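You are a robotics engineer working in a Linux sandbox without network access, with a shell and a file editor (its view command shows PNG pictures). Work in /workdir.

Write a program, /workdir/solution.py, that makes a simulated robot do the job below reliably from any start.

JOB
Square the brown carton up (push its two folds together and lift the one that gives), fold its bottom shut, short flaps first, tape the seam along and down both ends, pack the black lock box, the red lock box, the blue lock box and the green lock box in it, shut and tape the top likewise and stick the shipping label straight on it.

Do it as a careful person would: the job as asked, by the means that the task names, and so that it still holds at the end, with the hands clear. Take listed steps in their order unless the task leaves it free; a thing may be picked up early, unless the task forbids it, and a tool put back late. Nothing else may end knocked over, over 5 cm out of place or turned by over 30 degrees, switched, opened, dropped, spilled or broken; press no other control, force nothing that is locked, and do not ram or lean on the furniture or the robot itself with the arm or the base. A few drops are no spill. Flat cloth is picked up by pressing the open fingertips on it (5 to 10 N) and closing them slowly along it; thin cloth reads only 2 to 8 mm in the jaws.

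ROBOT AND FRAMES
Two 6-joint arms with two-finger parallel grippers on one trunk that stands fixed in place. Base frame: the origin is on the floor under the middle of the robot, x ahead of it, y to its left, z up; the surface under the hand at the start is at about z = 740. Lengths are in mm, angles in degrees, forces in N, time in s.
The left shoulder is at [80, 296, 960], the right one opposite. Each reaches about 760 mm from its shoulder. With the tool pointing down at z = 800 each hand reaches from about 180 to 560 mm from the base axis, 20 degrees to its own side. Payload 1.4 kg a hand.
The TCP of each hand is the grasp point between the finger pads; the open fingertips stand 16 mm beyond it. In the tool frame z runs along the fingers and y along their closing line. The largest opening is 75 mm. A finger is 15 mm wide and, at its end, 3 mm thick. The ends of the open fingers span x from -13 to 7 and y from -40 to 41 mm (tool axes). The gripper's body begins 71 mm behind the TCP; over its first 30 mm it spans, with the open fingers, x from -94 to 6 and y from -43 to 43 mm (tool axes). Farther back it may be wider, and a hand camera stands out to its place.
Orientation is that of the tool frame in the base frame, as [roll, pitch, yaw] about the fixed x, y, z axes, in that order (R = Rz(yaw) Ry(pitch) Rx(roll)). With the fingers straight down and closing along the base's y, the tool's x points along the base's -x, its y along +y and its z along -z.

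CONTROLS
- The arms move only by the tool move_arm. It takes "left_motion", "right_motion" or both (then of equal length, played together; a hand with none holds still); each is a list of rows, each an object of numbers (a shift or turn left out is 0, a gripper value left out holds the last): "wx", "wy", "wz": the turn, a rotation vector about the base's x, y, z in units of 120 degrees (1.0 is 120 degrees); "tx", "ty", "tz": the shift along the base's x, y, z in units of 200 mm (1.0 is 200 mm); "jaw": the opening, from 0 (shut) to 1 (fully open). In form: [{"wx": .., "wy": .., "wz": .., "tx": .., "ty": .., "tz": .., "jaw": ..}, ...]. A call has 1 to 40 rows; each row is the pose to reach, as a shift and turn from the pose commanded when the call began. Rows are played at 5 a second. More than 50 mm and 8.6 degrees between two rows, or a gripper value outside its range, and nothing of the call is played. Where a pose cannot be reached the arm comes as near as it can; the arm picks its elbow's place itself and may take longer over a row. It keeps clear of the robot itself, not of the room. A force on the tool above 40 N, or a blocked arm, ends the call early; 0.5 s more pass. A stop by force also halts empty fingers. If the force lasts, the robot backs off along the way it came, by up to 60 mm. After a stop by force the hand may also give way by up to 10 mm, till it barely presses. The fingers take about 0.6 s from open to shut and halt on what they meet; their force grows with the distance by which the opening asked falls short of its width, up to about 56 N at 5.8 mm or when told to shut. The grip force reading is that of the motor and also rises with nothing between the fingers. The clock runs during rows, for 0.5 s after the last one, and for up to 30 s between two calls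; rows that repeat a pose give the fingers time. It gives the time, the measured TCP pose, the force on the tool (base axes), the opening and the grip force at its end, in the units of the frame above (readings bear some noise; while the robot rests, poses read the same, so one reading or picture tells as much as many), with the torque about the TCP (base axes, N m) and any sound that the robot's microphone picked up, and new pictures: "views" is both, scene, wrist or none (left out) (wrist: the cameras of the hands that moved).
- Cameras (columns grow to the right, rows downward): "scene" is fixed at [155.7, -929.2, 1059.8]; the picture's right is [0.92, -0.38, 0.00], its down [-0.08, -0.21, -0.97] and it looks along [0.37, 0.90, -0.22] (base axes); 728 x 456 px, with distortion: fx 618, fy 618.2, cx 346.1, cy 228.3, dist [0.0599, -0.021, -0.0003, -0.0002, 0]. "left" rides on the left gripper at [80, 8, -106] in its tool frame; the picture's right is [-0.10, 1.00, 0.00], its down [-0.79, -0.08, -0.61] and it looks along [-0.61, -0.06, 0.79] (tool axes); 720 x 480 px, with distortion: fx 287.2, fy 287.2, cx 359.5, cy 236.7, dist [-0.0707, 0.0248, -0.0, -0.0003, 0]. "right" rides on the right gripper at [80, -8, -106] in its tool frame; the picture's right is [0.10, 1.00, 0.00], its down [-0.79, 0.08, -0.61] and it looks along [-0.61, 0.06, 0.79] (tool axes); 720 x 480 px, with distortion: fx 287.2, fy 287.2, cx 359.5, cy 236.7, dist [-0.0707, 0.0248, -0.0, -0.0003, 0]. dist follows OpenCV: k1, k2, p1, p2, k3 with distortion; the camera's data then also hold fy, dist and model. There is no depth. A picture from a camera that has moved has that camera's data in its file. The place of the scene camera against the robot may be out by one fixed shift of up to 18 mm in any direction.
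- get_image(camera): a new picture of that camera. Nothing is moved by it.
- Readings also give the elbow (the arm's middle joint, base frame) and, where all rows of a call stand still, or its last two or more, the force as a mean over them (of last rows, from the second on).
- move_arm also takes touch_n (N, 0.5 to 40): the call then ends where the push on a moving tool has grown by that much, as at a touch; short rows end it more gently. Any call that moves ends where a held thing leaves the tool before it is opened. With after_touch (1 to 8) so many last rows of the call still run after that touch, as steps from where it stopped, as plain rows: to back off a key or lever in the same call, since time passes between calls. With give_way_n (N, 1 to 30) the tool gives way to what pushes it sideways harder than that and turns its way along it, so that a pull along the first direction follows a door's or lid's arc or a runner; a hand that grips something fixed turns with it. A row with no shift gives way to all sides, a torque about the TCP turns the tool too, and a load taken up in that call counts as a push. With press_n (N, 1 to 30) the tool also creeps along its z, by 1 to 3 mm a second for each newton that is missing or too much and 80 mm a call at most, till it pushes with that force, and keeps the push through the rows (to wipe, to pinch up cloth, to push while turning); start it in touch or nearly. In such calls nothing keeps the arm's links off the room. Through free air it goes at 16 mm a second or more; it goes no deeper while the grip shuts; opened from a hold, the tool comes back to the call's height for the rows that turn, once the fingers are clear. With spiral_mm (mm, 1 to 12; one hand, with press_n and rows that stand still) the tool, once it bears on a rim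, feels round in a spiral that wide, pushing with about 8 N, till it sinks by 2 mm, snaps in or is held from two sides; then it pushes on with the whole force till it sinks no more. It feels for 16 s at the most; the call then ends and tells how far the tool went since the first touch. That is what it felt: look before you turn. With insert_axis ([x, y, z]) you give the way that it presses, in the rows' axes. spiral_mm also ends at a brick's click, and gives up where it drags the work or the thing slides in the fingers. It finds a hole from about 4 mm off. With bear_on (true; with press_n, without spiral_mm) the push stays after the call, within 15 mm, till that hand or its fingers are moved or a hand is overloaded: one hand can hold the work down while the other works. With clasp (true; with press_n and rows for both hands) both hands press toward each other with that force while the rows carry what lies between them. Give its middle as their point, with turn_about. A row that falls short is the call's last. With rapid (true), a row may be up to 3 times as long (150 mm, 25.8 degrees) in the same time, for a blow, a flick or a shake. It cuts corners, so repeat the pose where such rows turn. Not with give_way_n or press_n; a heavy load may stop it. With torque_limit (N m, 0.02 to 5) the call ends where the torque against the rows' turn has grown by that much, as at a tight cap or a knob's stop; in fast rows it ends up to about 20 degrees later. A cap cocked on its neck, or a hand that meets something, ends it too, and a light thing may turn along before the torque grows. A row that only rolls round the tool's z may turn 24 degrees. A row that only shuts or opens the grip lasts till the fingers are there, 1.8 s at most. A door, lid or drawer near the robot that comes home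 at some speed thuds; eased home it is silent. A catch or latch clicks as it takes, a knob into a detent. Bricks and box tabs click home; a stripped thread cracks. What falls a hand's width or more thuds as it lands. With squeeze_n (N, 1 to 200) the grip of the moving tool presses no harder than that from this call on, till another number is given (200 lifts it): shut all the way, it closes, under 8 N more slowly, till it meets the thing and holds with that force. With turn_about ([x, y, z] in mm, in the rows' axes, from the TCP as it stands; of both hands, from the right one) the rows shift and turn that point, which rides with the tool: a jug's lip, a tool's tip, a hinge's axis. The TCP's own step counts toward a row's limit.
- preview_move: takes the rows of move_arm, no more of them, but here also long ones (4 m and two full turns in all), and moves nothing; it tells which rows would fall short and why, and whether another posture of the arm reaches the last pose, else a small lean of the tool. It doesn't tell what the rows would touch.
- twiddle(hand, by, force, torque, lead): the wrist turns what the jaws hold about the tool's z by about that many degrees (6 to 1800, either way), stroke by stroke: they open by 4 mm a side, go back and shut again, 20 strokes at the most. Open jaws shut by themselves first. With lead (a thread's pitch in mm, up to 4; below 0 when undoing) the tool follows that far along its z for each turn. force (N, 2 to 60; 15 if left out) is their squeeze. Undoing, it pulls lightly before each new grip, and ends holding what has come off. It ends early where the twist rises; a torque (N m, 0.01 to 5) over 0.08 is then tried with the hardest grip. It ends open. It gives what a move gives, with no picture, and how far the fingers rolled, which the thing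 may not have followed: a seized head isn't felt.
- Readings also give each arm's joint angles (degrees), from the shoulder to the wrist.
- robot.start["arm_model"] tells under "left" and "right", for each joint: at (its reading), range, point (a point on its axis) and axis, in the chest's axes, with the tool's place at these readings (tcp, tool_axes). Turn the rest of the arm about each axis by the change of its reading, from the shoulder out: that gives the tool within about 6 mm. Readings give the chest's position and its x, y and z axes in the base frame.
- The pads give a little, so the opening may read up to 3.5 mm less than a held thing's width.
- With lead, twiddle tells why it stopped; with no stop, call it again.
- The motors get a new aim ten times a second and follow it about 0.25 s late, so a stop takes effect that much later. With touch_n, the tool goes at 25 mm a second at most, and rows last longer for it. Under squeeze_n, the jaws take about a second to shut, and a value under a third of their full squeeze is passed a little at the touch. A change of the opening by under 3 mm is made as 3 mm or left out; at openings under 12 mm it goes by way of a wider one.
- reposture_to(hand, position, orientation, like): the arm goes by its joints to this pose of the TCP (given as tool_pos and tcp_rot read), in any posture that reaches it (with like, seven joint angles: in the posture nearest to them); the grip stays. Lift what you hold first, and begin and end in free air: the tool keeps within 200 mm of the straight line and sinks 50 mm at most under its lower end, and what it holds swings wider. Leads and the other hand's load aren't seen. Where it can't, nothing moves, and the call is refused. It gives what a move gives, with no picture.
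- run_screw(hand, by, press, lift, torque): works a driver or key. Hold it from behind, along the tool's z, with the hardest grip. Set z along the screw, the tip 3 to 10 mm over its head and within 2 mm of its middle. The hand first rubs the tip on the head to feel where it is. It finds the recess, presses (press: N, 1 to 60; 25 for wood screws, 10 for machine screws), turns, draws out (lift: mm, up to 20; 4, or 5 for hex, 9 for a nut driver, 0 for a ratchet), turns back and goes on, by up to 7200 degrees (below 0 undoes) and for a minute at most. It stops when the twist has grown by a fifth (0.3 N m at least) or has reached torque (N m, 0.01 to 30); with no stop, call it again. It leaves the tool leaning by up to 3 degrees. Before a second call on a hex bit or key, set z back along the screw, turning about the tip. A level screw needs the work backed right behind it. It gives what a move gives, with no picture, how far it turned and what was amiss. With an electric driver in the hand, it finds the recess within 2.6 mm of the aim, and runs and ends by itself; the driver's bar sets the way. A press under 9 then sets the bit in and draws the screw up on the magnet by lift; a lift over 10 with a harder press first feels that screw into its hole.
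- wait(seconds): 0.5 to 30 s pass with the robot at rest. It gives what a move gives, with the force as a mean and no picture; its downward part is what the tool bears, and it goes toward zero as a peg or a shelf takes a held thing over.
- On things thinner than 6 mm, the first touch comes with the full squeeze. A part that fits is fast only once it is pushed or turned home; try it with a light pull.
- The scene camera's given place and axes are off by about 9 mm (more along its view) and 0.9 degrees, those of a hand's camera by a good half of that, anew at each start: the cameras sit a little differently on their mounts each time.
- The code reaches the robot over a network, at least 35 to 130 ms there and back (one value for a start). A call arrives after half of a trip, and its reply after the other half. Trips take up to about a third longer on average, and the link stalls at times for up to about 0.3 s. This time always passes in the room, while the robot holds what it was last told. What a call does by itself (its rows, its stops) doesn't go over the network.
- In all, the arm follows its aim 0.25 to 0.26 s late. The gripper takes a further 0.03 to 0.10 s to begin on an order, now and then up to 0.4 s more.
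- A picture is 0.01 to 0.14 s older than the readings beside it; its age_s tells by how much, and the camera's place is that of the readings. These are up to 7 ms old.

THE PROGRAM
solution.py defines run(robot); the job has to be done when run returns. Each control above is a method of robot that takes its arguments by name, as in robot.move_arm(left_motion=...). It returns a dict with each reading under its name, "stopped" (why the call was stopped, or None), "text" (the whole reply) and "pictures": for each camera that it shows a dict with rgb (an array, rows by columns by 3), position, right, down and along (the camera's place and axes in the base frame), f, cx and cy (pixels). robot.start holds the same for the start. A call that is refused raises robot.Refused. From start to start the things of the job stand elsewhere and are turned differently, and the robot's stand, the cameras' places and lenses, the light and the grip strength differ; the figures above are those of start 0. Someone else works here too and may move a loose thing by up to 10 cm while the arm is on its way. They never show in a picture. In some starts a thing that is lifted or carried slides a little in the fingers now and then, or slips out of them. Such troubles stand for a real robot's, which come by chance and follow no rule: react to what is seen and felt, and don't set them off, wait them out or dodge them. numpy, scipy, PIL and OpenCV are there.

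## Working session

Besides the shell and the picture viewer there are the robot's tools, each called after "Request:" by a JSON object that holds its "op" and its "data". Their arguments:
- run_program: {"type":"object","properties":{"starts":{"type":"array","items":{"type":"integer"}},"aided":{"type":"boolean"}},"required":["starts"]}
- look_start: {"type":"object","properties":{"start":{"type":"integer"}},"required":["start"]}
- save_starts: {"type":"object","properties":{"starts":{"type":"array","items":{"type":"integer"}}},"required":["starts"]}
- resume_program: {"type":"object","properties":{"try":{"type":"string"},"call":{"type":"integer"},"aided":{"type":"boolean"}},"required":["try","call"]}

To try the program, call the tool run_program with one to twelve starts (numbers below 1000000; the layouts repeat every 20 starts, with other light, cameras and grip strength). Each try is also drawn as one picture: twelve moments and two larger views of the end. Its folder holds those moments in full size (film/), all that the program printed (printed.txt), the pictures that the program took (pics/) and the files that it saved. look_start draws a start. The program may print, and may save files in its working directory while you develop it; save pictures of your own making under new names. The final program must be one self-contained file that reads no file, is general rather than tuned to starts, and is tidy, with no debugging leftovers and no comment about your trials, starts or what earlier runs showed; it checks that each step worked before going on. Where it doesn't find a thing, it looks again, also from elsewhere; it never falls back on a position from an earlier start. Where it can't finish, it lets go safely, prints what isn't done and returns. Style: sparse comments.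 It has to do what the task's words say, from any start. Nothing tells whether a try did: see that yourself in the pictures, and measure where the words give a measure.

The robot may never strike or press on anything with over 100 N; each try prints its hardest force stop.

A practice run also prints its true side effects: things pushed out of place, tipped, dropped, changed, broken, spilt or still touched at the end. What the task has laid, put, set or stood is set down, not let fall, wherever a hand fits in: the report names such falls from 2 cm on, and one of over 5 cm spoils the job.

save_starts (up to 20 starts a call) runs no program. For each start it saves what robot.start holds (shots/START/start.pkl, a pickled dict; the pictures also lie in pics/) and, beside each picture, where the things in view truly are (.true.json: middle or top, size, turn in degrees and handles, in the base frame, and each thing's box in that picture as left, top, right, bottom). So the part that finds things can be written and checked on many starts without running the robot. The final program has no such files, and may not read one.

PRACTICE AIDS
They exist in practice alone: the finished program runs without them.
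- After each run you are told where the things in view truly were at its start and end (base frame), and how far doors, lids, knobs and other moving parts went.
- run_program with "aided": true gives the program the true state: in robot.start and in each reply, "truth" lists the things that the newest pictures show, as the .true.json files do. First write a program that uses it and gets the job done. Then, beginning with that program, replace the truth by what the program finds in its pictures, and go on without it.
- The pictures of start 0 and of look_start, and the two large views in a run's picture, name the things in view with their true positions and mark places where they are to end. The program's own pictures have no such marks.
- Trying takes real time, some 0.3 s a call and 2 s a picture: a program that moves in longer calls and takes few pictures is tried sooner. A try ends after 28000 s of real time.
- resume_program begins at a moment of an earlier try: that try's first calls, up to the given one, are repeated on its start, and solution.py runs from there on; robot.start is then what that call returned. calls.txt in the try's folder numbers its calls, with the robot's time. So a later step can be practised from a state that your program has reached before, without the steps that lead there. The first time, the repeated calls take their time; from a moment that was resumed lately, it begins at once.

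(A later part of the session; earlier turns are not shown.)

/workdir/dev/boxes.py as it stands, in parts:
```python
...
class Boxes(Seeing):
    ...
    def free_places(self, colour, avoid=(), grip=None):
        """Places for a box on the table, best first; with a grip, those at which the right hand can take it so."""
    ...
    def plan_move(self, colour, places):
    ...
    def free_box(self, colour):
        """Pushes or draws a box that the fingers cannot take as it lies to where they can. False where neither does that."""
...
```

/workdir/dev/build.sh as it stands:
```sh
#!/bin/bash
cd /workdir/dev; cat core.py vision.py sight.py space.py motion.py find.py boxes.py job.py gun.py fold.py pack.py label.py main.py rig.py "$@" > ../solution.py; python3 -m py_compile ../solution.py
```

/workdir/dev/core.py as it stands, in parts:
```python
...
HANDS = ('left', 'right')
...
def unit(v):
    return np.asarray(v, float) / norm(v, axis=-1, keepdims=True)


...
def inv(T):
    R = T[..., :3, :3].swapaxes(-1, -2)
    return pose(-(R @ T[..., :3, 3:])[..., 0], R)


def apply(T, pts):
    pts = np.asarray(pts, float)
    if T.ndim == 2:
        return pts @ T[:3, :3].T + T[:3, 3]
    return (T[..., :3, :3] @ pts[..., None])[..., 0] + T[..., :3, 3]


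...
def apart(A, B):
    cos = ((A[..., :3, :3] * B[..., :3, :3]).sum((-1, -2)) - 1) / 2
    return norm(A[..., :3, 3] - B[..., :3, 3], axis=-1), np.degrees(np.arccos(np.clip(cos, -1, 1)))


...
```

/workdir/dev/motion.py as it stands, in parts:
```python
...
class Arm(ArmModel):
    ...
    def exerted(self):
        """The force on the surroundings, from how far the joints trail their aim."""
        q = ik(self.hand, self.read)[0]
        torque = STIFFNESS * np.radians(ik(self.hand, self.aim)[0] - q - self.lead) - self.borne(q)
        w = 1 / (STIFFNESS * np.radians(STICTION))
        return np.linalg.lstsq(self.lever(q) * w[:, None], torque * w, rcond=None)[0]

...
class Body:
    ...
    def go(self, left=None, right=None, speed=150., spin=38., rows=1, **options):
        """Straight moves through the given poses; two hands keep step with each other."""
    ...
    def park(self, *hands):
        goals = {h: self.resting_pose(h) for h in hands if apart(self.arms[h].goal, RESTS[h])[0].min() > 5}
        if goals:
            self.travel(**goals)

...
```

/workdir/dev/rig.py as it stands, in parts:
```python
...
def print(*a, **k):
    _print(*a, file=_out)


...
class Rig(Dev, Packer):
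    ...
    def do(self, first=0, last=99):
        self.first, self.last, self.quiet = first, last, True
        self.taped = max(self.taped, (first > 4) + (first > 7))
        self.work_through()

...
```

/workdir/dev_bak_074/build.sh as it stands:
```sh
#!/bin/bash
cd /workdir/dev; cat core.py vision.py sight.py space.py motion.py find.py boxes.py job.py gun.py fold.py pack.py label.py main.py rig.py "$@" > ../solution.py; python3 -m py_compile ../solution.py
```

View /workdir/v/m.png

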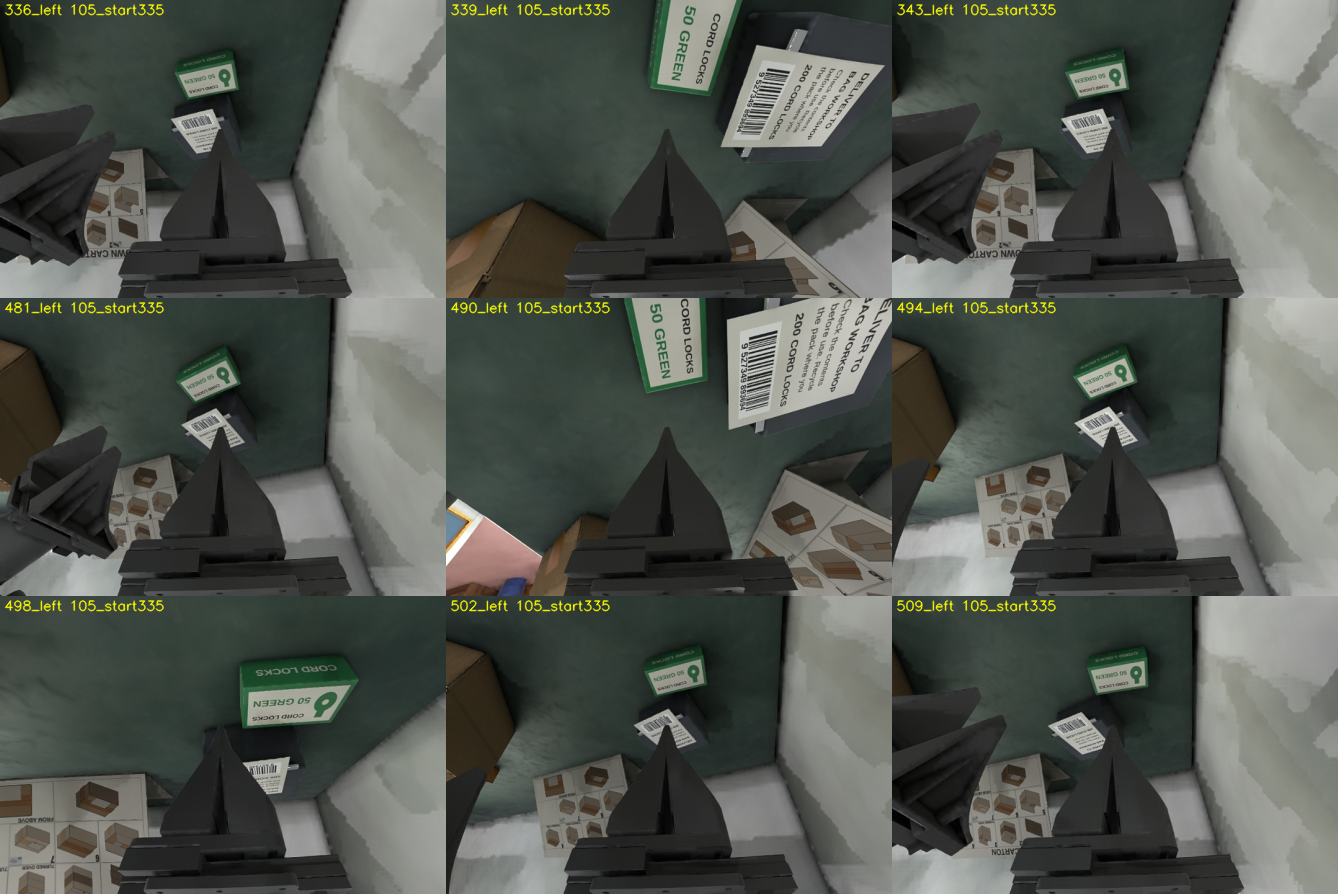

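```bash
cd /workdir && for f in $(grep -lE "^nudge (black|red|blue|green)" runs/*/out.txt | tail -24); do echo "== $f"; grep -E "^(nudge|drag) (black|red|blue|green)" $f | sed -E 's/array//g; s/([0-9]+\.[0-9])[0-9]+/\1/g' | cut -c1-130 | head -5; done; sed -n 60,140p dev/rig.py | cut -c1-200; ls dev/e*.py | tail -12
```

```text
== runs/080_start13/out.txt
nudge black [527.  198.8  56.1] [520.3 177.1  64.2] left 30.0 34
nudge red [322.6  84.  173.4] [343.5  75.1 165.3] left 30.0 40
nudge blue [528.8  54.9  11.7] [538.4  42.8  29.2] left 28.6 22
nudge green [340.1 257.9  74.6] [328.1 238.6  66.6] left 30.0 40
== runs/080_start206/out.txt
nudge black [358.1 120.9 170.4] [378.5 110.9 162.3] left 30.0 48
nudge red [367.8 275.4 167.7] [387.7 264.5 159.7] left 30.0 36
nudge blue [637.2 -76.3 175.8] [662.1 -78.1 175.8] right 23.6 27
nudge green [526.9  58.3  16.6] [534.   34.3  16.6] left 28.6 26
== runs/082_start11/out.txt
nudge black [ 612.  -212.3   20. ] 17 [(27.0, 'right', ([ 617.4, -221.9,   44.1]))]
== runs/089_start278/out.txt
nudge black [570.4 267.2  80.4] 16 [(29.3, 'left', ([580.8, 263.7,  56.4]))]
== runs/099_start311/out.txt
nudge black [ 179.  -179.1  103.7] 0 []
drag black [ 179.  -179.1  103.7] [ 249.  -179.1  103.7] right 5.3 -80 -20 -15 [-20   0  36]
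== runs/100_start412/out.txt
nudge blue [493.6 168.9 151.7] 0 []
drag blue [493.6 168.9 151.7] [493.6 208.9 151.7] left 13.7 80 0 0 [20  0 36]
== runs/101_start411/out.txt
nudge green [701.  43.  33.] 6 [(14.2, 'left', ([733.6,  52.6, -11.5]))]
nudge green [699.9  45.3  33.4] 4 [(14.2, 'left', ([732.5,  55. , -11.1]))]
nudge green [701.3  45.3  33.2] 4 [(14.8, 'left', ([733.9,  55. , -11.2]))]
nudge green [701.3  46.   33.3] 4 [(15.1, 'left', ([733.9,  55.7, -11.1]))]
nudge green [701.4  45.9  33.4] 4 [(15.1, 'left', ([733.9,  55.7, -11.1]))]
            was = self.__dict__.setdefault('known', {}).get(t['name'])
            if was and 'pivot' not in t and 'inside' not in t['name'] and norm(np.subtract(t['centre'], was['centre'])) > 9 and not any(s in t['name'] for s in (str(self.carrying), 'label' * (self.lef
                print('   MOVED', self.count, t['name'], np.subtract(t['centre'], was['centre']), round(wrap(t.get('yaw', 0) - was.get('yaw', 0))), t.get('tilt'))
        self.__dict__.setdefault('known', {}).update({t['name']: t for t in reply.get('truth', [])})
        extra = [k + ': ' + str(v) for k, v in reply.items() if v and not any(s in k for s in (
            'tool_pos', 'tcp_rot', 'force', 'torque', 'width', 'joint', 'elbow', 'chest', 'text', 'time', 'truth', 'pictures'))]
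        s = f"#{self.count} t={reply['time']} ({time.time() - self.t0:.0f})"
        for h, a in self.arms.items():
            if apart(before[h], a.read)[0] > .25 or np.any(a.push):
                p = apply(a.now, a.point)
                s += f" | {h[0]} {p} err {p - apply(a.goal, a.point)} F {a.exerted()} w {a.width}"
        if not self.quiet or extra:
            print(s, *extra)
        memo = {k: v for k, v in self.__dict__.items() if k in getattr(self, 'MEMO', ())}
        self.log.append({'n': self.count, 'arms': {h: copy.deepcopy(a.__dict__) for h, a in self.arms.items()}, 'memo': copy.deepcopy(memo),
                         'reply': {k: v for k, v in reply.items() if k not in ('pictures', 'text')}})
        for h in reply.get('pictures') or {}:
            if h in HANDS:
                self.shots[self.count, h] = {k: v for k, v in self.view(h).__dict__.items() if k not in ('rgb', 'free')} | {'width': self.arms[h].width}
                cv2.imwrite(f'c{self.count:03d}_{h}.png', reply['pictures'][h]['rgb'][..., 2::-1])
            else:
                cv2.imwrite(f'c{self.count:03d}_{h}.png', reply['pictures'][h]['rgb'][..., 2::-1])

    def save(self):
        pickle.dump(self.log, open('log2.pkl', 'wb'))
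        pickle.dump(self.shots, open('shots.pkl', 'wb'))

    def truth(self):
        return {t['name'].replace('brown carton ', ''): t for t in self.reply.get('truth', [])}

    def carton_true(self, end='bottom'):
        T, P, Q = self.truth(), [], []
        s = 1 if end == 'bottom' else -1
        for n, t in T.items():
            w = n.split()
            if n == 'brown carton':
                P.append([-76.5, 0, 0]); Q.append(t['centre'])
            elif 'pivot' in t and w[0] in ('front', 'back', 'left', 'right'):
                c = {'front': [-76.5, 0, 46], 'back': [76.5, 0, 46], 'left': [0, 111.5, 42], 'right': [0, -111.5, 42]}[w[0]]
                P.append([c[0], c[1], c[2] * {'wall': 0, 'bottom': 1, 'top': -1}[w[1]]]); Q.append(t['centre' if w[1] == 'wall' else 'pivot'])
        if len(P) < 3:
            return None
        P, Q = np.array(P, float) * [s, 1, s], np.array(Q, float)
        R = Rotation.align_vectors(Q - Q.mean(0), P - P.mean(0))[0].as_matrix()
        return pose(Q.mean(0) - R @ P.mean(0), R)

    def state(self, *a):
        T, K = self.truth(), self.carton_true()
        print('    ', *a, K is not None and f"K {K[:3, 3]} yaw {bearing(K[:3, 1]) - 90:.1f}" + (f" z {K[:3, 2].round(2).tolist()}" if abs(K[2, 2]) < .9995 else ''),
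              *[''.join(w[0] for w in k.split()[:2]) + '=' + str(round(t['now'])) for k, t in sorted(T.items()) if 'now' in t and (abs(t['now']) > 2.5 and k not in ('back wall', 'left wall'))])


class Rig(Dev, Packer):
    MEMO = ("seam", "bias", "trim", "end", "grip", "flaps", "below", 'carton', 'blocks', 'gun', 'boxes', 'label', 'notes', 'start', 'known', 'top', 'flat', 'shear',
            'leaflet', 'home', 'work', 'gauge', 'rest', 'todo', 'packed', 'zone', 'carrying', 'gun_used', 'stage', 'seat', 'sounds', 'labelled', 'taped', 'ajar')
    ajar = False
    first, last = 0, 99

    def do(self, first=0, last=99):
        self.first, self.last, self.quiet = first, last, True
        self.taped = max(self.taped, (first > 4) + (first > 7))
        self.work_through()

    def survey(self):
        super().survey()
        self.frame()
        self.stay('left', 'right')

    def frame(self):
        """Turn and shift from the true frame into the calibrated one, from the things as first found."""
        P, Q = [], []
        for n, F in [(c + ' lock box', B) for c, B in self.boxes.items()] + [('shipping label', self.label), ('brown carton', self.flat), ('blue tape gun', self.gun)]:
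            if n in self.known:
                P.append([*self.known[n]['centre'][:2], 0]); Q.append([*F[:2, 3], 0])
        P, Q = np.array(P), np.array(Q)
        R = turn(Z, rotvec(Rotation.align_vectors(Q - Q.mean(0), P - P.mean(0))[0].as_matrix())[2] * 0 + np.degrees(np.arctan2(np.cross(P - P.mean(0), Q - Q.mean(0))[:, 2].sum(), ((P - P.mean(0)) * (Q
        self.gauge = pose(Q.mean(0) - R @ P.mean(0), R)
        print('gauge', round(bearing(R[:, 0]), 2), (Q - P).mean(0)[:2], 'left over', np.abs(apply(self.gauge, P) - Q).max())

    def against(self, name, F, shape, offset=0, period=360):
        t = {t['name']: t for t in self.reply.get('truth', [])}.get(name)
dev/e55.py
dev/e56.py
dev/e57.py
dev/e58.py
dev/e59.py
dev/e6.py
dev/e60.py
dev/e7.py
dev/e8.py
dev/e9.py
dev/e_cal.py
dev/ed.py
```

```bash
cd /workdir && cat dev/e60.py | cut -c1-200; sed -n 140,200p dev/rig.py | cut -c1-200; cat dev/motion.py | cut -c1-220; grep -n "def find_box" -A32 dev/find.py | cut -c1-220
```

```text
SRC = (None, None)


def main(g):
    g.do(0, 8)
        t = {t['name']: t for t in self.reply.get('truth', [])}.get(name)
        fits = [(round(f[1], 2), round(f[2])) for f in getattr(shape, 'fits', [])]
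        e = t and placing(F) - placing(self.gauge @ place([*t['centre'][:2], t['yaw'] + offset]))
        print('  found', self.count, name, placing(F), fits, 'err', t and np.r_[e[:2], wrap(e[2], period)], (t or {}).get('tilt') or '')

    def find_flat(self, *a, **k):
        r = super().find_flat(*a, **k); self.against('brown carton', self.flat, FLAT_CARTON, 90); return r

    def find_gun(self, *a, **k):
        r = super().find_gun(*a, **k); 'gauge' in self.__dict__ and self.against('blue tape gun', self.gun, GUN_PLATE if self.overturned else GUN); return r

    def find_box(self, c, *a, **k):
        r = super().find_box(c, *a, **k); self.against(c + ' lock box', self.boxes[c], BOX_TOP, 0, 180); return r

    def find_carton(self, *a, **k):
        r = super().find_carton(*a, **k)
        K, C = self.carton_true('top' if self.below < FLAP else 'bottom'), self.carton
        K = K is not None and self.gauge @ K
        print('  found', self.count, 'carton', C[:3, 3], round(bearing(C[:3, 1]) - 90, 1), 'shear', round(self.shear, 1), np.array(list(self.flaps.values())).round(),
              [(round(f[1], 2), round(f[2])) for f in self.shape.fits], 'err', K is not False and np.r_[(C - K)[:3, 3], wrap(bearing(C[:3, 1]) - bearing(K[:3, 1]), 180)])
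        self.state()
        return r

    def show_box(self, h, colour):
        t = self.truth().get(colour + ' lock box')
        B = self.arms[h].now @ inv(self.grip)
        print('   box', self.count, colour, self.arms[h].width, t and ('err', apply(B, 18 * Z) - apply(self.gauge, t['centre']), round(wrap(bearing(B[:3, 0]) - t['yaw'] - bearing(self.gauge[:3, 0]), 1

    def show_gun(self, held=True):
        t = self.truth().get('blue tape gun')
        if not held:
            return print('   flip', self.count, self.right.now[:3, 3], self.right.width, self.reply['right_finger_force'], t and (t['centre'], t['yaw'], t['tilt'], t['foot_top_z']), self.right.exerted
        F = self.right.now @ inv(self.grip)
        print('   gun', self.count, self.right.width, t and ('err', apply(F, 29 * Z) - apply(self.gauge, t['centre']), round(wrap(bearing(F[:3, 0]) - t['yaw'] - bearing(self.gauge[:3, 0])), 1), t['til

    def show_label(self):
        t, G = self.truth().get('shipping label'), self.label_place()
        print('   label', self.count, self.left.width, t and (apply(inv(G) @ self.gauge, t['centre']), round(wrap(t['yaw'] + bearing(self.gauge[:3, 0]) - bearing(G[:3, 0]), 180), 1), t['tilt'], np.arr

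    def show_packed(self):
        K, T = self.carton_true('top'), self.truth()
        at = lambda K, F: np.r_[(inv(K) @ F)[:2, 3], wrap(bearing((inv(K) @ F)[:3, 0]) - 90, 180)]
        K = K is not None and (K if K[:3, 0] @ self.carton[:3, 0] > 0 else K @ pose(R=turn(Z, 180)))
        for c in self.packed:
            t = T.get(c + ' lock box')
            print('   packed', c, at(self.carton, self.boxes[c]), 'true', t and K is not False and (at(K, place([*t['centre'][:2], t['yaw']])), t['centre'][2], t['tilt']))

    def wall_angle(self):
        return 180 - self.truth()['back wall']['now']


def run(robot):
    g = Rig(robot).resume(*SRC)
    try:
        main(g)
    except Failed as e:
        print('FAILED', e)
    except Exception:
        import traceback
        print(traceback.format_exc())
    finally:


STIFFNESS = np.array([80., 80, 80, 10, 10, 10])
STICTION = np.array([.25, .7, .6, .65, .6, .45])
TIP = np.array([-1.5, 0, 16.5])
NOTHING = np.zeros((0, 4))


class Failed(Exception):
    pass


class Stopped(Failed):
    pass


def facing(yaw=0, tilt=0, side=0, roll=0):
    """Tool axes: fingers down, tilted forward, swung to the left, rolled, and all that turned about the vertical."""
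    return turn(Z, yaw) @ turn(X, side) @ turn(-Y, tilt) @ DOWN @ turn(Z, roll)


def tip_at(p, R, point=TIP):
    return pose(p, R) @ pose(-np.asarray(point, float))


RESTS = {h: pose([60, 300 * s, 0], turn(Z, s * np.arange(0, 81, 10))) @ pose([180, 30 * s, 990], facing(0, 15)) for h, s in SIDE.items()}


class Arm(ArmModel):
    """An arm's wanted joints, with the leads that make up for joint friction and for the force to be exerted."""

    def __init__(self, hand, read):
        super().__init__(hand)
        self.read = self.aim = read
        self.q = ik(hand, read)[0]
        self.lead, self.push, self.point = np.zeros(6), np.zeros(3), TIP
        self.width, self.jaw, self.held = 75., 75., NOTHING

    @property
    def now(self):
        q = ik(self.hand, self.read)[0]
        return self.placed(q - self.par[12:18] * (self.lever(q) @ self.push))

    @property
    def goal(self):
        return self.placed(self.q)

    @property
    def tip(self):
        return apply(self.now, self.point)

    @property
    def lag(self):
        return apply(self.goal, self.point) - self.tip

    @property
    def gripping(self):
        return self.jaw == 0 and self.width > .8

    @property
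    def idle(self):
        return self.load is None and not self.push.any() and not self.gripping

    def balls(self, T, width=None):
        return balls(self.hand, T, np.r_[hand_balls(self.hand, self.width if width is None else width), self.held])

    def hold(self, grip, balls, middle=(0, 0, 0), mass=0):
        """Takes on a thing, given by its spheres and its weight in its own frame, in which the tool is at grip."""
        self.load = (6, apply(inv(grip), middle), mass)
        self.held = np.c_[apply(inv(grip), balls[:, :3]), balls[:, 3]]

    @contextmanager
    def supposing(self, **values):
        before = {name: getattr(self, name) for name in values}
        self.__dict__.update(values)
        try:
            yield
        finally:
            self.__dict__.update(before)

    def drop(self):
        self.held, self.load, self.point = NOTHING, None, TIP

    def lever(self, q):
        frames = chain(self.hand, q)
        A, O = joint_axes(self.hand, frames)
        return np.cross(A, apply(frames[6], self.point)[..., None, :] - O) / 1000

    def borne(self, q):
        return weight_torques(self.hand, q) - weight_torques(self.hand, q, self.load) if self.load else 0

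    def step(self, q, push):
        """The next aim. The push is eased where the robot would take the arm to be blocked, or to meet its platform."""
        self.lead, self.q = np.clip(self.lead + 2 * (q - self.q), -.8 * STICTION, .8 * STICTION), q
        for share in np.linspace(1, .6, 9) if push.any() else [0]:
            self.push = share * push
            aim = fk(self.hand, np.clip(q + self.lead + self.ahead(q), LOW, HIGH))
            if not share or np.degrees(np.abs(self.lever(q) @ self.push / STIFFNESS)).max() < 21.5 and self.off_platform(aim) > 3:
                break
        return aim

    def off_platform(self, T):
        P, r = balls(self.hand, T, hand_balls(self.hand, self.width))
        return block_gap(P[..., 4:, :], r[4:], *FURNITURE['platform'])

    def ahead(self, q):
        torque = self.lever(q) @ self.push
        return np.degrees((torque + self.borne(q)) / STIFFNESS) + self.par[12:18] * torque

    def exerted(self):
        """The force on the surroundings, from how far the joints trail their aim."""
        q = ik(self.hand, self.read)[0]
        torque = STIFFNESS * np.radians(ik(self.hand, self.aim)[0] - q - self.lead) - self.borne(q)
        w = 1 / (STIFFNESS * np.radians(STICTION))
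        return np.linalg.lstsq(self.lever(q) * w[:, None], torque * w, rcond=None)[0]

    def within_reach(self, T):
        room = self.room(T)
        if room.min() < 0:
            raise Failed(f'the {self.hand} hand cannot reach {T[room.argmin(), :3, 3].round()}')
        return self.joints(T)


class Body:
    """Both arms, moved in the true base frame."""

    def __init__(self, robot):
        self.robot, self.reply = robot, robot.start
        self.arms = {h: Arm(h, self.reading(h)) for h in HANDS}
        self.left, self.right = self.arms['left'], self.arms['right']
        self.blocks, self.carrying, self.doubt = dict(FURNITURE), None, 0

    def reading(self, h):
        return pose(self.reply[h + '_tool_pos'], Rotation.from_euler('xyz', self.reply[h + '_tcp_rot'], degrees=True).as_matrix())

    def take(self, reply):
        self.reply = reply
        for h, arm in self.arms.items():
            arm.read, arm.width = self.reading(h), reply[h + '_gripper_width']

    def view(self, h):
        arm = self.arms[h]
        view = View(self.reply['pictures'][h], h, arm.read, arm.width)
        view.T = arm.camera(view.read, view.told)
        return view

    def other(self, h):
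        return self.right if h == 'left' else self.left

    def arm_gap(self, left, right, widths=(None, None)):
        """Room between the arms, both as they truly stand and as the robot's own guard reckons."""
        true, aimed = [], []
        for arm, T, width in zip((self.left, self.right), (left, right), widths):
            q = arm.joints(T)
            true += arm.balls(T, width)
            with arm.supposing(held=NOTHING):
                aimed += guarded(*arm.balls(fk(arm.hand, q + arm.ahead(q)), width))
        return np.minimum(ball_gap(*true), ball_gap(*aimed) - 10)

    def gaps(self, h, T, skip=(), width=None, alone=False):
        """Room between an arm and each thing, itself and, last, the other arm."""
        P, r = self.arms[h].balls(T, width)
        gaps = [block_gap(P[..., 4:, :], r[4:], *b) for name, b in self.blocks.items() if not name.startswith(skip)]
        gaps.append(ball_gap(P[..., :4, :], r[:4], P[..., 9:, :], r[9:]) + 10)
        if not alone:
            gaps.append(ball_gap(*guarded(P, r), *guarded(*self.other(h).balls(self.other(h).goal))) - 15)
        return np.array(gaps)

    def clearance(self, *args):
        return self.gaps(*args).min(0)

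    def play(self, paths, jaw=None, push=None, hold=0, views=None, **options):
        n = max(len(p) for p in paths.values())
        options = {'squeeze_n': 200, **options} if jaw else options
        aims = {}
        for h, path in paths.items():
            arm = self.arms[h]
            arm.jaw = (jaw or {}).get(h, arm.jaw)
            before, after = arm.push, np.asarray((push or {}).get(h, arm.push), float)
            aims[h] = [arm.step(path[min(i, len(path) - 1)], before + (after - before) * min(1, (i + 1) / n)) for i in range(n + hold)]
        rows, last = [], {h: self.arms[h].aim for h in paths}
        for i in range(n + hold):
            parts = int(max(max(np.array(apart(last[h], aims[h][i])) / [49, 8.4]) for h in paths)) + 1
            rows += [{h: blend(last[h], aims[h][i], (k + 1) / parts) for h in paths} for k in range(parts)]
            last = rows[-1]
        for k in range(0, len(rows), 40):
            args = dict(options, views=views) if views and k + 40 >= len(rows) else dict(options)
            for h in paths:
                arm, args[h + '_motion'] = self.arms[h], []
                A = arm.aim
                for row in rows[k:k + 40]:
                    arm.aim = T = row[h]
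                    v = np.r_[rotvec(T[:3, :3] @ A[:3, :3].T) / 120, (T[:3, 3] - A[:3, 3]) / 200]
                    args[h + '_motion'].append(dict(zip(('wx', 'wy', 'wz', 'tx', 'ty', 'tz'), map(float, v))))
                    if h in (jaw or {}):
                        args[h + '_motion'][-1]['jaw'] = float(np.clip(jaw[h] / 75, 0, 1))
            self.take(self.robot.move_arm(**args))
            if self.reply['stopped'] or any('out of reach' in key for key in self.reply):
                reason = self.reply['stopped']
                for h in HANDS if reason else paths:
                    self.aim_anew(h)
                raise Stopped(reason or 'an arm fell short of its aim')

    def aim_anew(self, h):
        """After a stop the robot's own aim is not known; it is set to where the hand is."""
        arm = self.arms[h]
        arm.aim, arm.q, arm.lead = arm.read, ik(h, arm.read)[0], np.zeros(6)
        aim = arm.step(arm.q, 0 * Z)
        with suppress(self.robot.Refused):
            self.take(self.robot.reposture_to(hand=h, position=aim[:3, 3].tolist(), like=list(self.reply[h + '_joint angles']),
                                              orientation=Rotation.from_matrix(aim[:3, :3]).as_euler('xyz', degrees=True).tolist()))
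            arm.aim = aim

    def go(self, left=None, right=None, speed=150., spin=38., rows=1, **options):
        """Straight moves through the given poses; two hands keep step with each other."""
        given = {h: np.reshape(g, (-1, 4, 4)) for h, g in zip(HANDS, (left, right)) if g is not None}
        goals = {h: np.concatenate([[self.arms[h].goal], g]) for h, g in zip(given, np.broadcast_arrays(*given.values()))}
        steps = [apart(g[:-1], g[1:]) for g in goals.values()]
        times = np.r_[0, np.cumsum(np.max([np.maximum(d / speed, a / spin) for d, a in steps], 0) + 1e-4)]
        at = np.interp(np.linspace(0, times[-1], max(int(5 * times[-1]) + 1, rows) + 1)[1:], times, np.arange(len(times)))
        index = np.minimum(at.astype(int), len(times) - 2)
        return self.play({h: self.arms[h].within_reach(np.array([blend(g[i], g[i + 1], a - i) for i, a in zip(index, at)]))
                          for h, g in goals.items()}, **options)

    def stay(self, *hands, **options):
        return self.play({h: [self.arms[h].q] for h in hands}, **options)

    def release(self, h, width):
        """Lets the surface take the weight over, then opens."""
        self.arms[h].drop()
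        self.carrying = None
        with suppress(Stopped):
            self.stay(h, hold=1)
        self.stay(h, jaw={h: width}, hold=2)

    def above(self, h, height):
        """The hand's pose raised, and leant as far as its reach demands."""
        arm = self.arms[h]
        out = np.cross(unit((arm.goal[:3, 3] - [60, 300 * SIDE[h], 0]) * [1, 1, 0]), Z)
        T = pose(arm.goal[:3, 3] + height * Z, turn(out, np.arange(0, 31, 3)) @ arm.goal[:3, :3])
        return T[np.argmax(np.minimum(arm.room(T), 3))]

    def between(self, h, a, b, speed=230., spin=40.):
        T = fk(h, np.linspace(a, b, 11))
        d, turned = apart(T[:-1], T[1:])
        return np.linspace(a, b, int(50 * max(d.max() / speed, turned.max() / spin)) + 2)[1:]

    def route(self, h, goal, skip=(), width=None):
        print('   TIGHT', h, self.count, ([n for n in self.blocks if not n.startswith(skip)] + ['self', 'other'])[self.gaps(h, goal, skip, width).argmin()], self.clearance(h, goal, skip, width).round()) if self.clearance
        ends = [(goal if hand == h else self.arms[hand].goal)[None] for hand in HANDS]
        free = self.clearance(h, goal, skip, width, True) > -14 and self.arm_gap(*ends)[0] > -8
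        for margin, rise in ((25, 70), (18, 70), (12, 100), (18, 500), (5, 150), (5, 500), (0, 500)) if free else ():
            path = self.search(h, goal, skip, width, margin, rise)
            if path is not None:
                return path
        raise Failed(f'no free way for the {h} hand to {goal[:3, 3].round()}')

    def search(self, h, goal, skip, width, margin, rise):
        """The shortest free way in joint space over at most two out of many random stops, which are not much higher than its ends."""
        arm, rng = self.arms[h], np.random.default_rng([margin, rise, self.doubt])
        ends = np.array([arm.goal, goal])
        a, b = arm.q, arm.within_reach(ends[1:])[0]
        tight = self.gaps(h, ends, skip, width)[:, None] - 3

        def clear(q):
            T = arm.placed(q)
            need = (tight + margin / 80 * norm(T[:, None, :3, 3] - ends[:, :3, 3], axis=-1)).min(2)
            return (self.gaps(h, T, skip, width) - np.minimum(need, margin)).min(0)

        if clear(self.between(h, a, b, 80, 20)).min() >= 0:
            return self.between(h, a, b)

        def passable(A, B):
            A, B = np.broadcast_arrays(A, B)
            ok = np.ones(len(A), bool)
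            for t in (8, 1, 15, 4, 12, 2, 6, 10, 14, 3, 5, 7, 9, 11, 13):
                if ok.any():
                    ok[ok] = clear(A[ok] + (B - A)[ok] * t / 16) >= 0
            return ok

        T = blend(*ends, np.clip(rng.uniform(-.6, 1.6, 240), 0, 1))
        shift = rng.uniform(0, 160, (240, 1)) * Z - rng.uniform(0, 70, (240, 1)) * T[:, :3, 2] + rng.normal(0, 1, (240, 3)) * rng.uniform(20, 70, (240, 1))
        T = pose(T[:, :3, 3] + shift, turn(rng.normal(0, 8, (240, 3))) @ T[:, :3, :3])
        loose = a + (b - a) * rng.random((120, 1)) + rng.normal(0, 1, (120, 6)) * rng.uniform(5, 35, (120, 1))
        stops = np.r_[arm.joints(T[arm.room(T) > 0]), loose[((loose > LOW + 5) & (loose < HIGH - 8)).all(1) & (loose[:, 2] > 25)]]
        stops = stops[(clear(stops) > 0) & (arm.placed(stops)[:, 2, 3] < ends[:, 2, 3].max(initial=1000) + rise)]
        A, B = np.r_[[a], stops[passable(a, stops)]], np.r_[[b], stops[passable(b, stops)]]
        far = lambda d: norm(d * [2, 2, 1.5, 1, 1, .7], axis=-1)
        order = np.argsort((far(A - a)[:, None] + far(A[:, None] - B) + far(B - b)).ravel())
        for part in (order[:80], order[80:1600:12], rng.permutation(order)[:200]):
            i, j = np.divmod(part, len(B))
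            ok = passable(A[i], B[j])
            for p, q in zip(A[i[ok]], B[j[ok]]):
                legs = [leg for leg in ((a, p), (p, q), (q, b)) if far(leg[0] - leg[1]) > 0]
                if all(clear(self.between(h, *leg, 80, 20)).min() >= -2 for leg in legs):
                    return np.concatenate([self.between(h, *leg) for leg in legs])
        return None

    def free_route(self, h, goal, skip, width):
        """A route, for which the other arm steps aside if it is idle and in the way."""
        arm, other = self.arms[h], self.other(h)
        if other.idle:
            if self.gaps(h, goal, skip, width)[-1] > 8:
                with suppress(Failed):
                    return self.route(h, goal, skip, width)
            with arm.supposing(q=arm.joints(goal)):
                aside = self.resting_pose(other.hand)
            print('   aside', other.hand, self.count, aside[:3, 3])  # dev
            self.play({other.hand: self.route(other.hand, aside)})
        return self.route(h, goal, skip, width)

    def travel(self, left=None, right=None, skip=(), **options):
        """Free moves round all known things; both hands at once where their ways stay apart."""
        goals = {h: g for h, g in zip(HANDS, (left, right)) if g is not None}
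        widths = {h: max(self.arms[h].width, options.get('jaw', {}).get(h, 0)) for h in goals}
        if len(goals) == 1:
            (h, goal), = goals.items()
            return self.play({h: self.free_route(h, goal, skip, widths[h])}, **options)
        first = max(HANDS, key=lambda h: self.clearance(h, goals[h], skip))
        second, arm = self.other(first).hand, self.arms[first]
        paths = {first: self.route(first, goals[first], skip, widths[first])}
        with arm.supposing(q=paths[first][-1]):
            paths[second] = self.route(second, goals[second], skip, widths[second])
        for delay in range(0, len(paths[first]) + 4, 4):
            both = {first: paths[first], second: np.r_[np.tile(self.arms[second].q, (delay, 1)), paths[second]]}
            rows = np.arange(max(map(len, both.values())))
            gap = self.arm_gap(*[self.arms[h].placed(both[h][np.minimum(rows, len(both[h]) - 1)]) for h in HANDS])
            if gap.min() >= min(25, gap[0], gap[-1]) - 2:
                break
        return self.play(both, **options)

    def resting_pose(self, h):
        return RESTS[h][np.argmax(np.minimum(self.clearance(h, RESTS[h]), 35))]

    def aside(self, h):
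        """A resting pose that leaves the other arm much room."""
        return RESTS[h][np.flatnonzero(self.clearance(h, RESTS[h][:4], (), None, True) > 15).max(initial=0)]

    def park(self, *hands):
        goals = {h: self.resting_pose(h) for h in hands if apart(self.arms[h].goal, RESTS[h])[0].min() > 5}
        if goals:
            self.travel(**goals)

    def ranked(self, h, T, skip=(), width=None, bonus=0., alone=True, most=15, count=200):
        """The tool paths T[i] that are within reach and free, best first, with their scores. After trouble the choice is varied."""
        room = np.minimum(self.arms[h].room(T).min(1), 15)
        bonus = bonus - np.random.default_rng(self.doubt).uniform(0, 3 * self.doubt, len(T))
        steady = np.abs(np.diff(ik(h, T)[0], axis=1)).max((1, 2), initial=0) < 45
        order = np.argsort(-room - bonus)
        order = order[((room > 2) & steady)[order]]
        found = []
        for k in range(0, min(len(order), 1600), 40):
            i = order[k:k + 40]
            gap = self.clearance(h, T[i], skip, width, alone).min(1)
            found += [(min(r, g / most * 15) + b, j) for j, r, g, b in zip(i, room[i], gap, bonus[i]) if g > 0]
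            if len(found) >= count:
                break
        return sorted(found, reverse=True)

    def pair(self, paths, ranks, widths=(0, 0)):
        """Of two hands' ranked paths, the best two that keep apart."""
        pairs = sorted(((a + b, i, j) for a, i in ranks['left'] for b, j in ranks['right']), reverse=True)
        pairs = np.array(pairs[:60] + pairs[60::max(len(pairs) // 240, 1)]).reshape(-1, 3)
        best = (-999, None, None)
        for k in range(0, len(pairs), 20):
            score, i, j = pairs[k:k + 20].T
            i, j = i.astype(int), j.astype(int)
            gap = self.arm_gap(paths['left'][i], paths['right'][j], widths).min(1)
            score = np.where(gap > 4, score + np.minimum(gap, 20), -999)
            best = max(best, (score.max(), i[score.argmax()], j[score.argmax()]), key=lambda b: b[0])
        return best
186:    def find_box(self, colour, views=(), hands=HANDS):
187-        def spot(views, span=130):
188-            return BOX_TOP.spot(views, placing(B), (.8 - .03 * self.doubt, 130), span, np.arange(-90, 90, 7.5), lambda p: box_colour(views, place(p)) == colour)
189-
190-        B = self.boxes[colour]
191-        self.put_box(colour, place(self.find(colour + ' box', apply(B, 36 * Z), spot, views, hands, wide=lambda views: spot(views, 340))))
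192-        return near(B, self.boxes[colour], 12, 8)
193-
194-    def find_gun(self, views=()):
195-        def spot(views, span=130):
196-            fits = []
197-            for shape, rest, least in rests:
198-                p = shape.spot(views, placing(F), (least, 300), span, np.arange(-180, 180, 6), lambda p: self.on_table(p) > -20)
199-                if p is not None:
200-                    p, share, length = shape.fit(views, p)
201-                    fits.append((share ** 3 * length, place(p) @ rest))
202-                    if share > .88 and near(F, fits[-1][1], 130, 20):
203-                        break
204-            return max(fits, key=lambda f: f[0])[1] if fits else None
205-
206-        F = self.gun
207-        rests = sorted(GUN_RESTS, key=lambda r: -r[1][2, :3] @ F[2, :3])
208-        if not (views and rests[0][0].stays(views, placing(F @ inv(rests[0][1])))):
209-            self.put_gun(self.find('tape gun', apply(F, [-30, 0, 30]), spot, (), ('right',), 300., lambda views: spot(views, 340)))
210-        return near(F, self.gun, 10, 5)
211-
212-    @property
213-    def overturned(self):
214-        return self.gun[2, 2] < -.5
215-
216-    @property
217-    def lying(self):
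218-        return self.carton[2, 2] < .5
```

```bash
cd /workdir/dev && cat > e61.py <<'E'


SRC = (None, None)


def main(g):
    g.do(0, 2)

    def nudge(h, way):
        arm = g.arms[h]
        along = unit(way[5, :3, 3] - way[4, :3, 3])
        g.go(**{h: way[1]}, speed=60, hold=1, views='wrist')
        print('   down', g.count, 'lag', arm.lag, 'axis', way[1, :3, 2].round(2).tolist(), 'y', way[1, :3, 1].round(2).tolist(), 'along', along.round(2).tolist(), 'tip in box', apply(inv(B), arm.tip))
        g.go(**{h: way[2:6]}, speed=30, push={h: along}, hold=1, views='wrist')
        print('   end', g.count, 'lag', arm.lag, round(arm.lag @ along, 1), 'F', arm.exerted(), 'tip in box', apply(inv(B), arm.tip))
        g.go(**{h: way[6:]}, speed=60, push={h: 0 * Z})
    g.nudge = nudge
    for c in ('green', 'black', 'blue', 'red'):
        B = g.boxes[c]
        g.park(*HANDS)
        print('takeable', c, bool(g.plan_move(c, g.free_places(c))))
        g.free_box(c)
        print('RESULT', c, np.round(apart(B, g.boxes[c]), 1))
E
./build.sh e61.py
```

```text
(no output)
```

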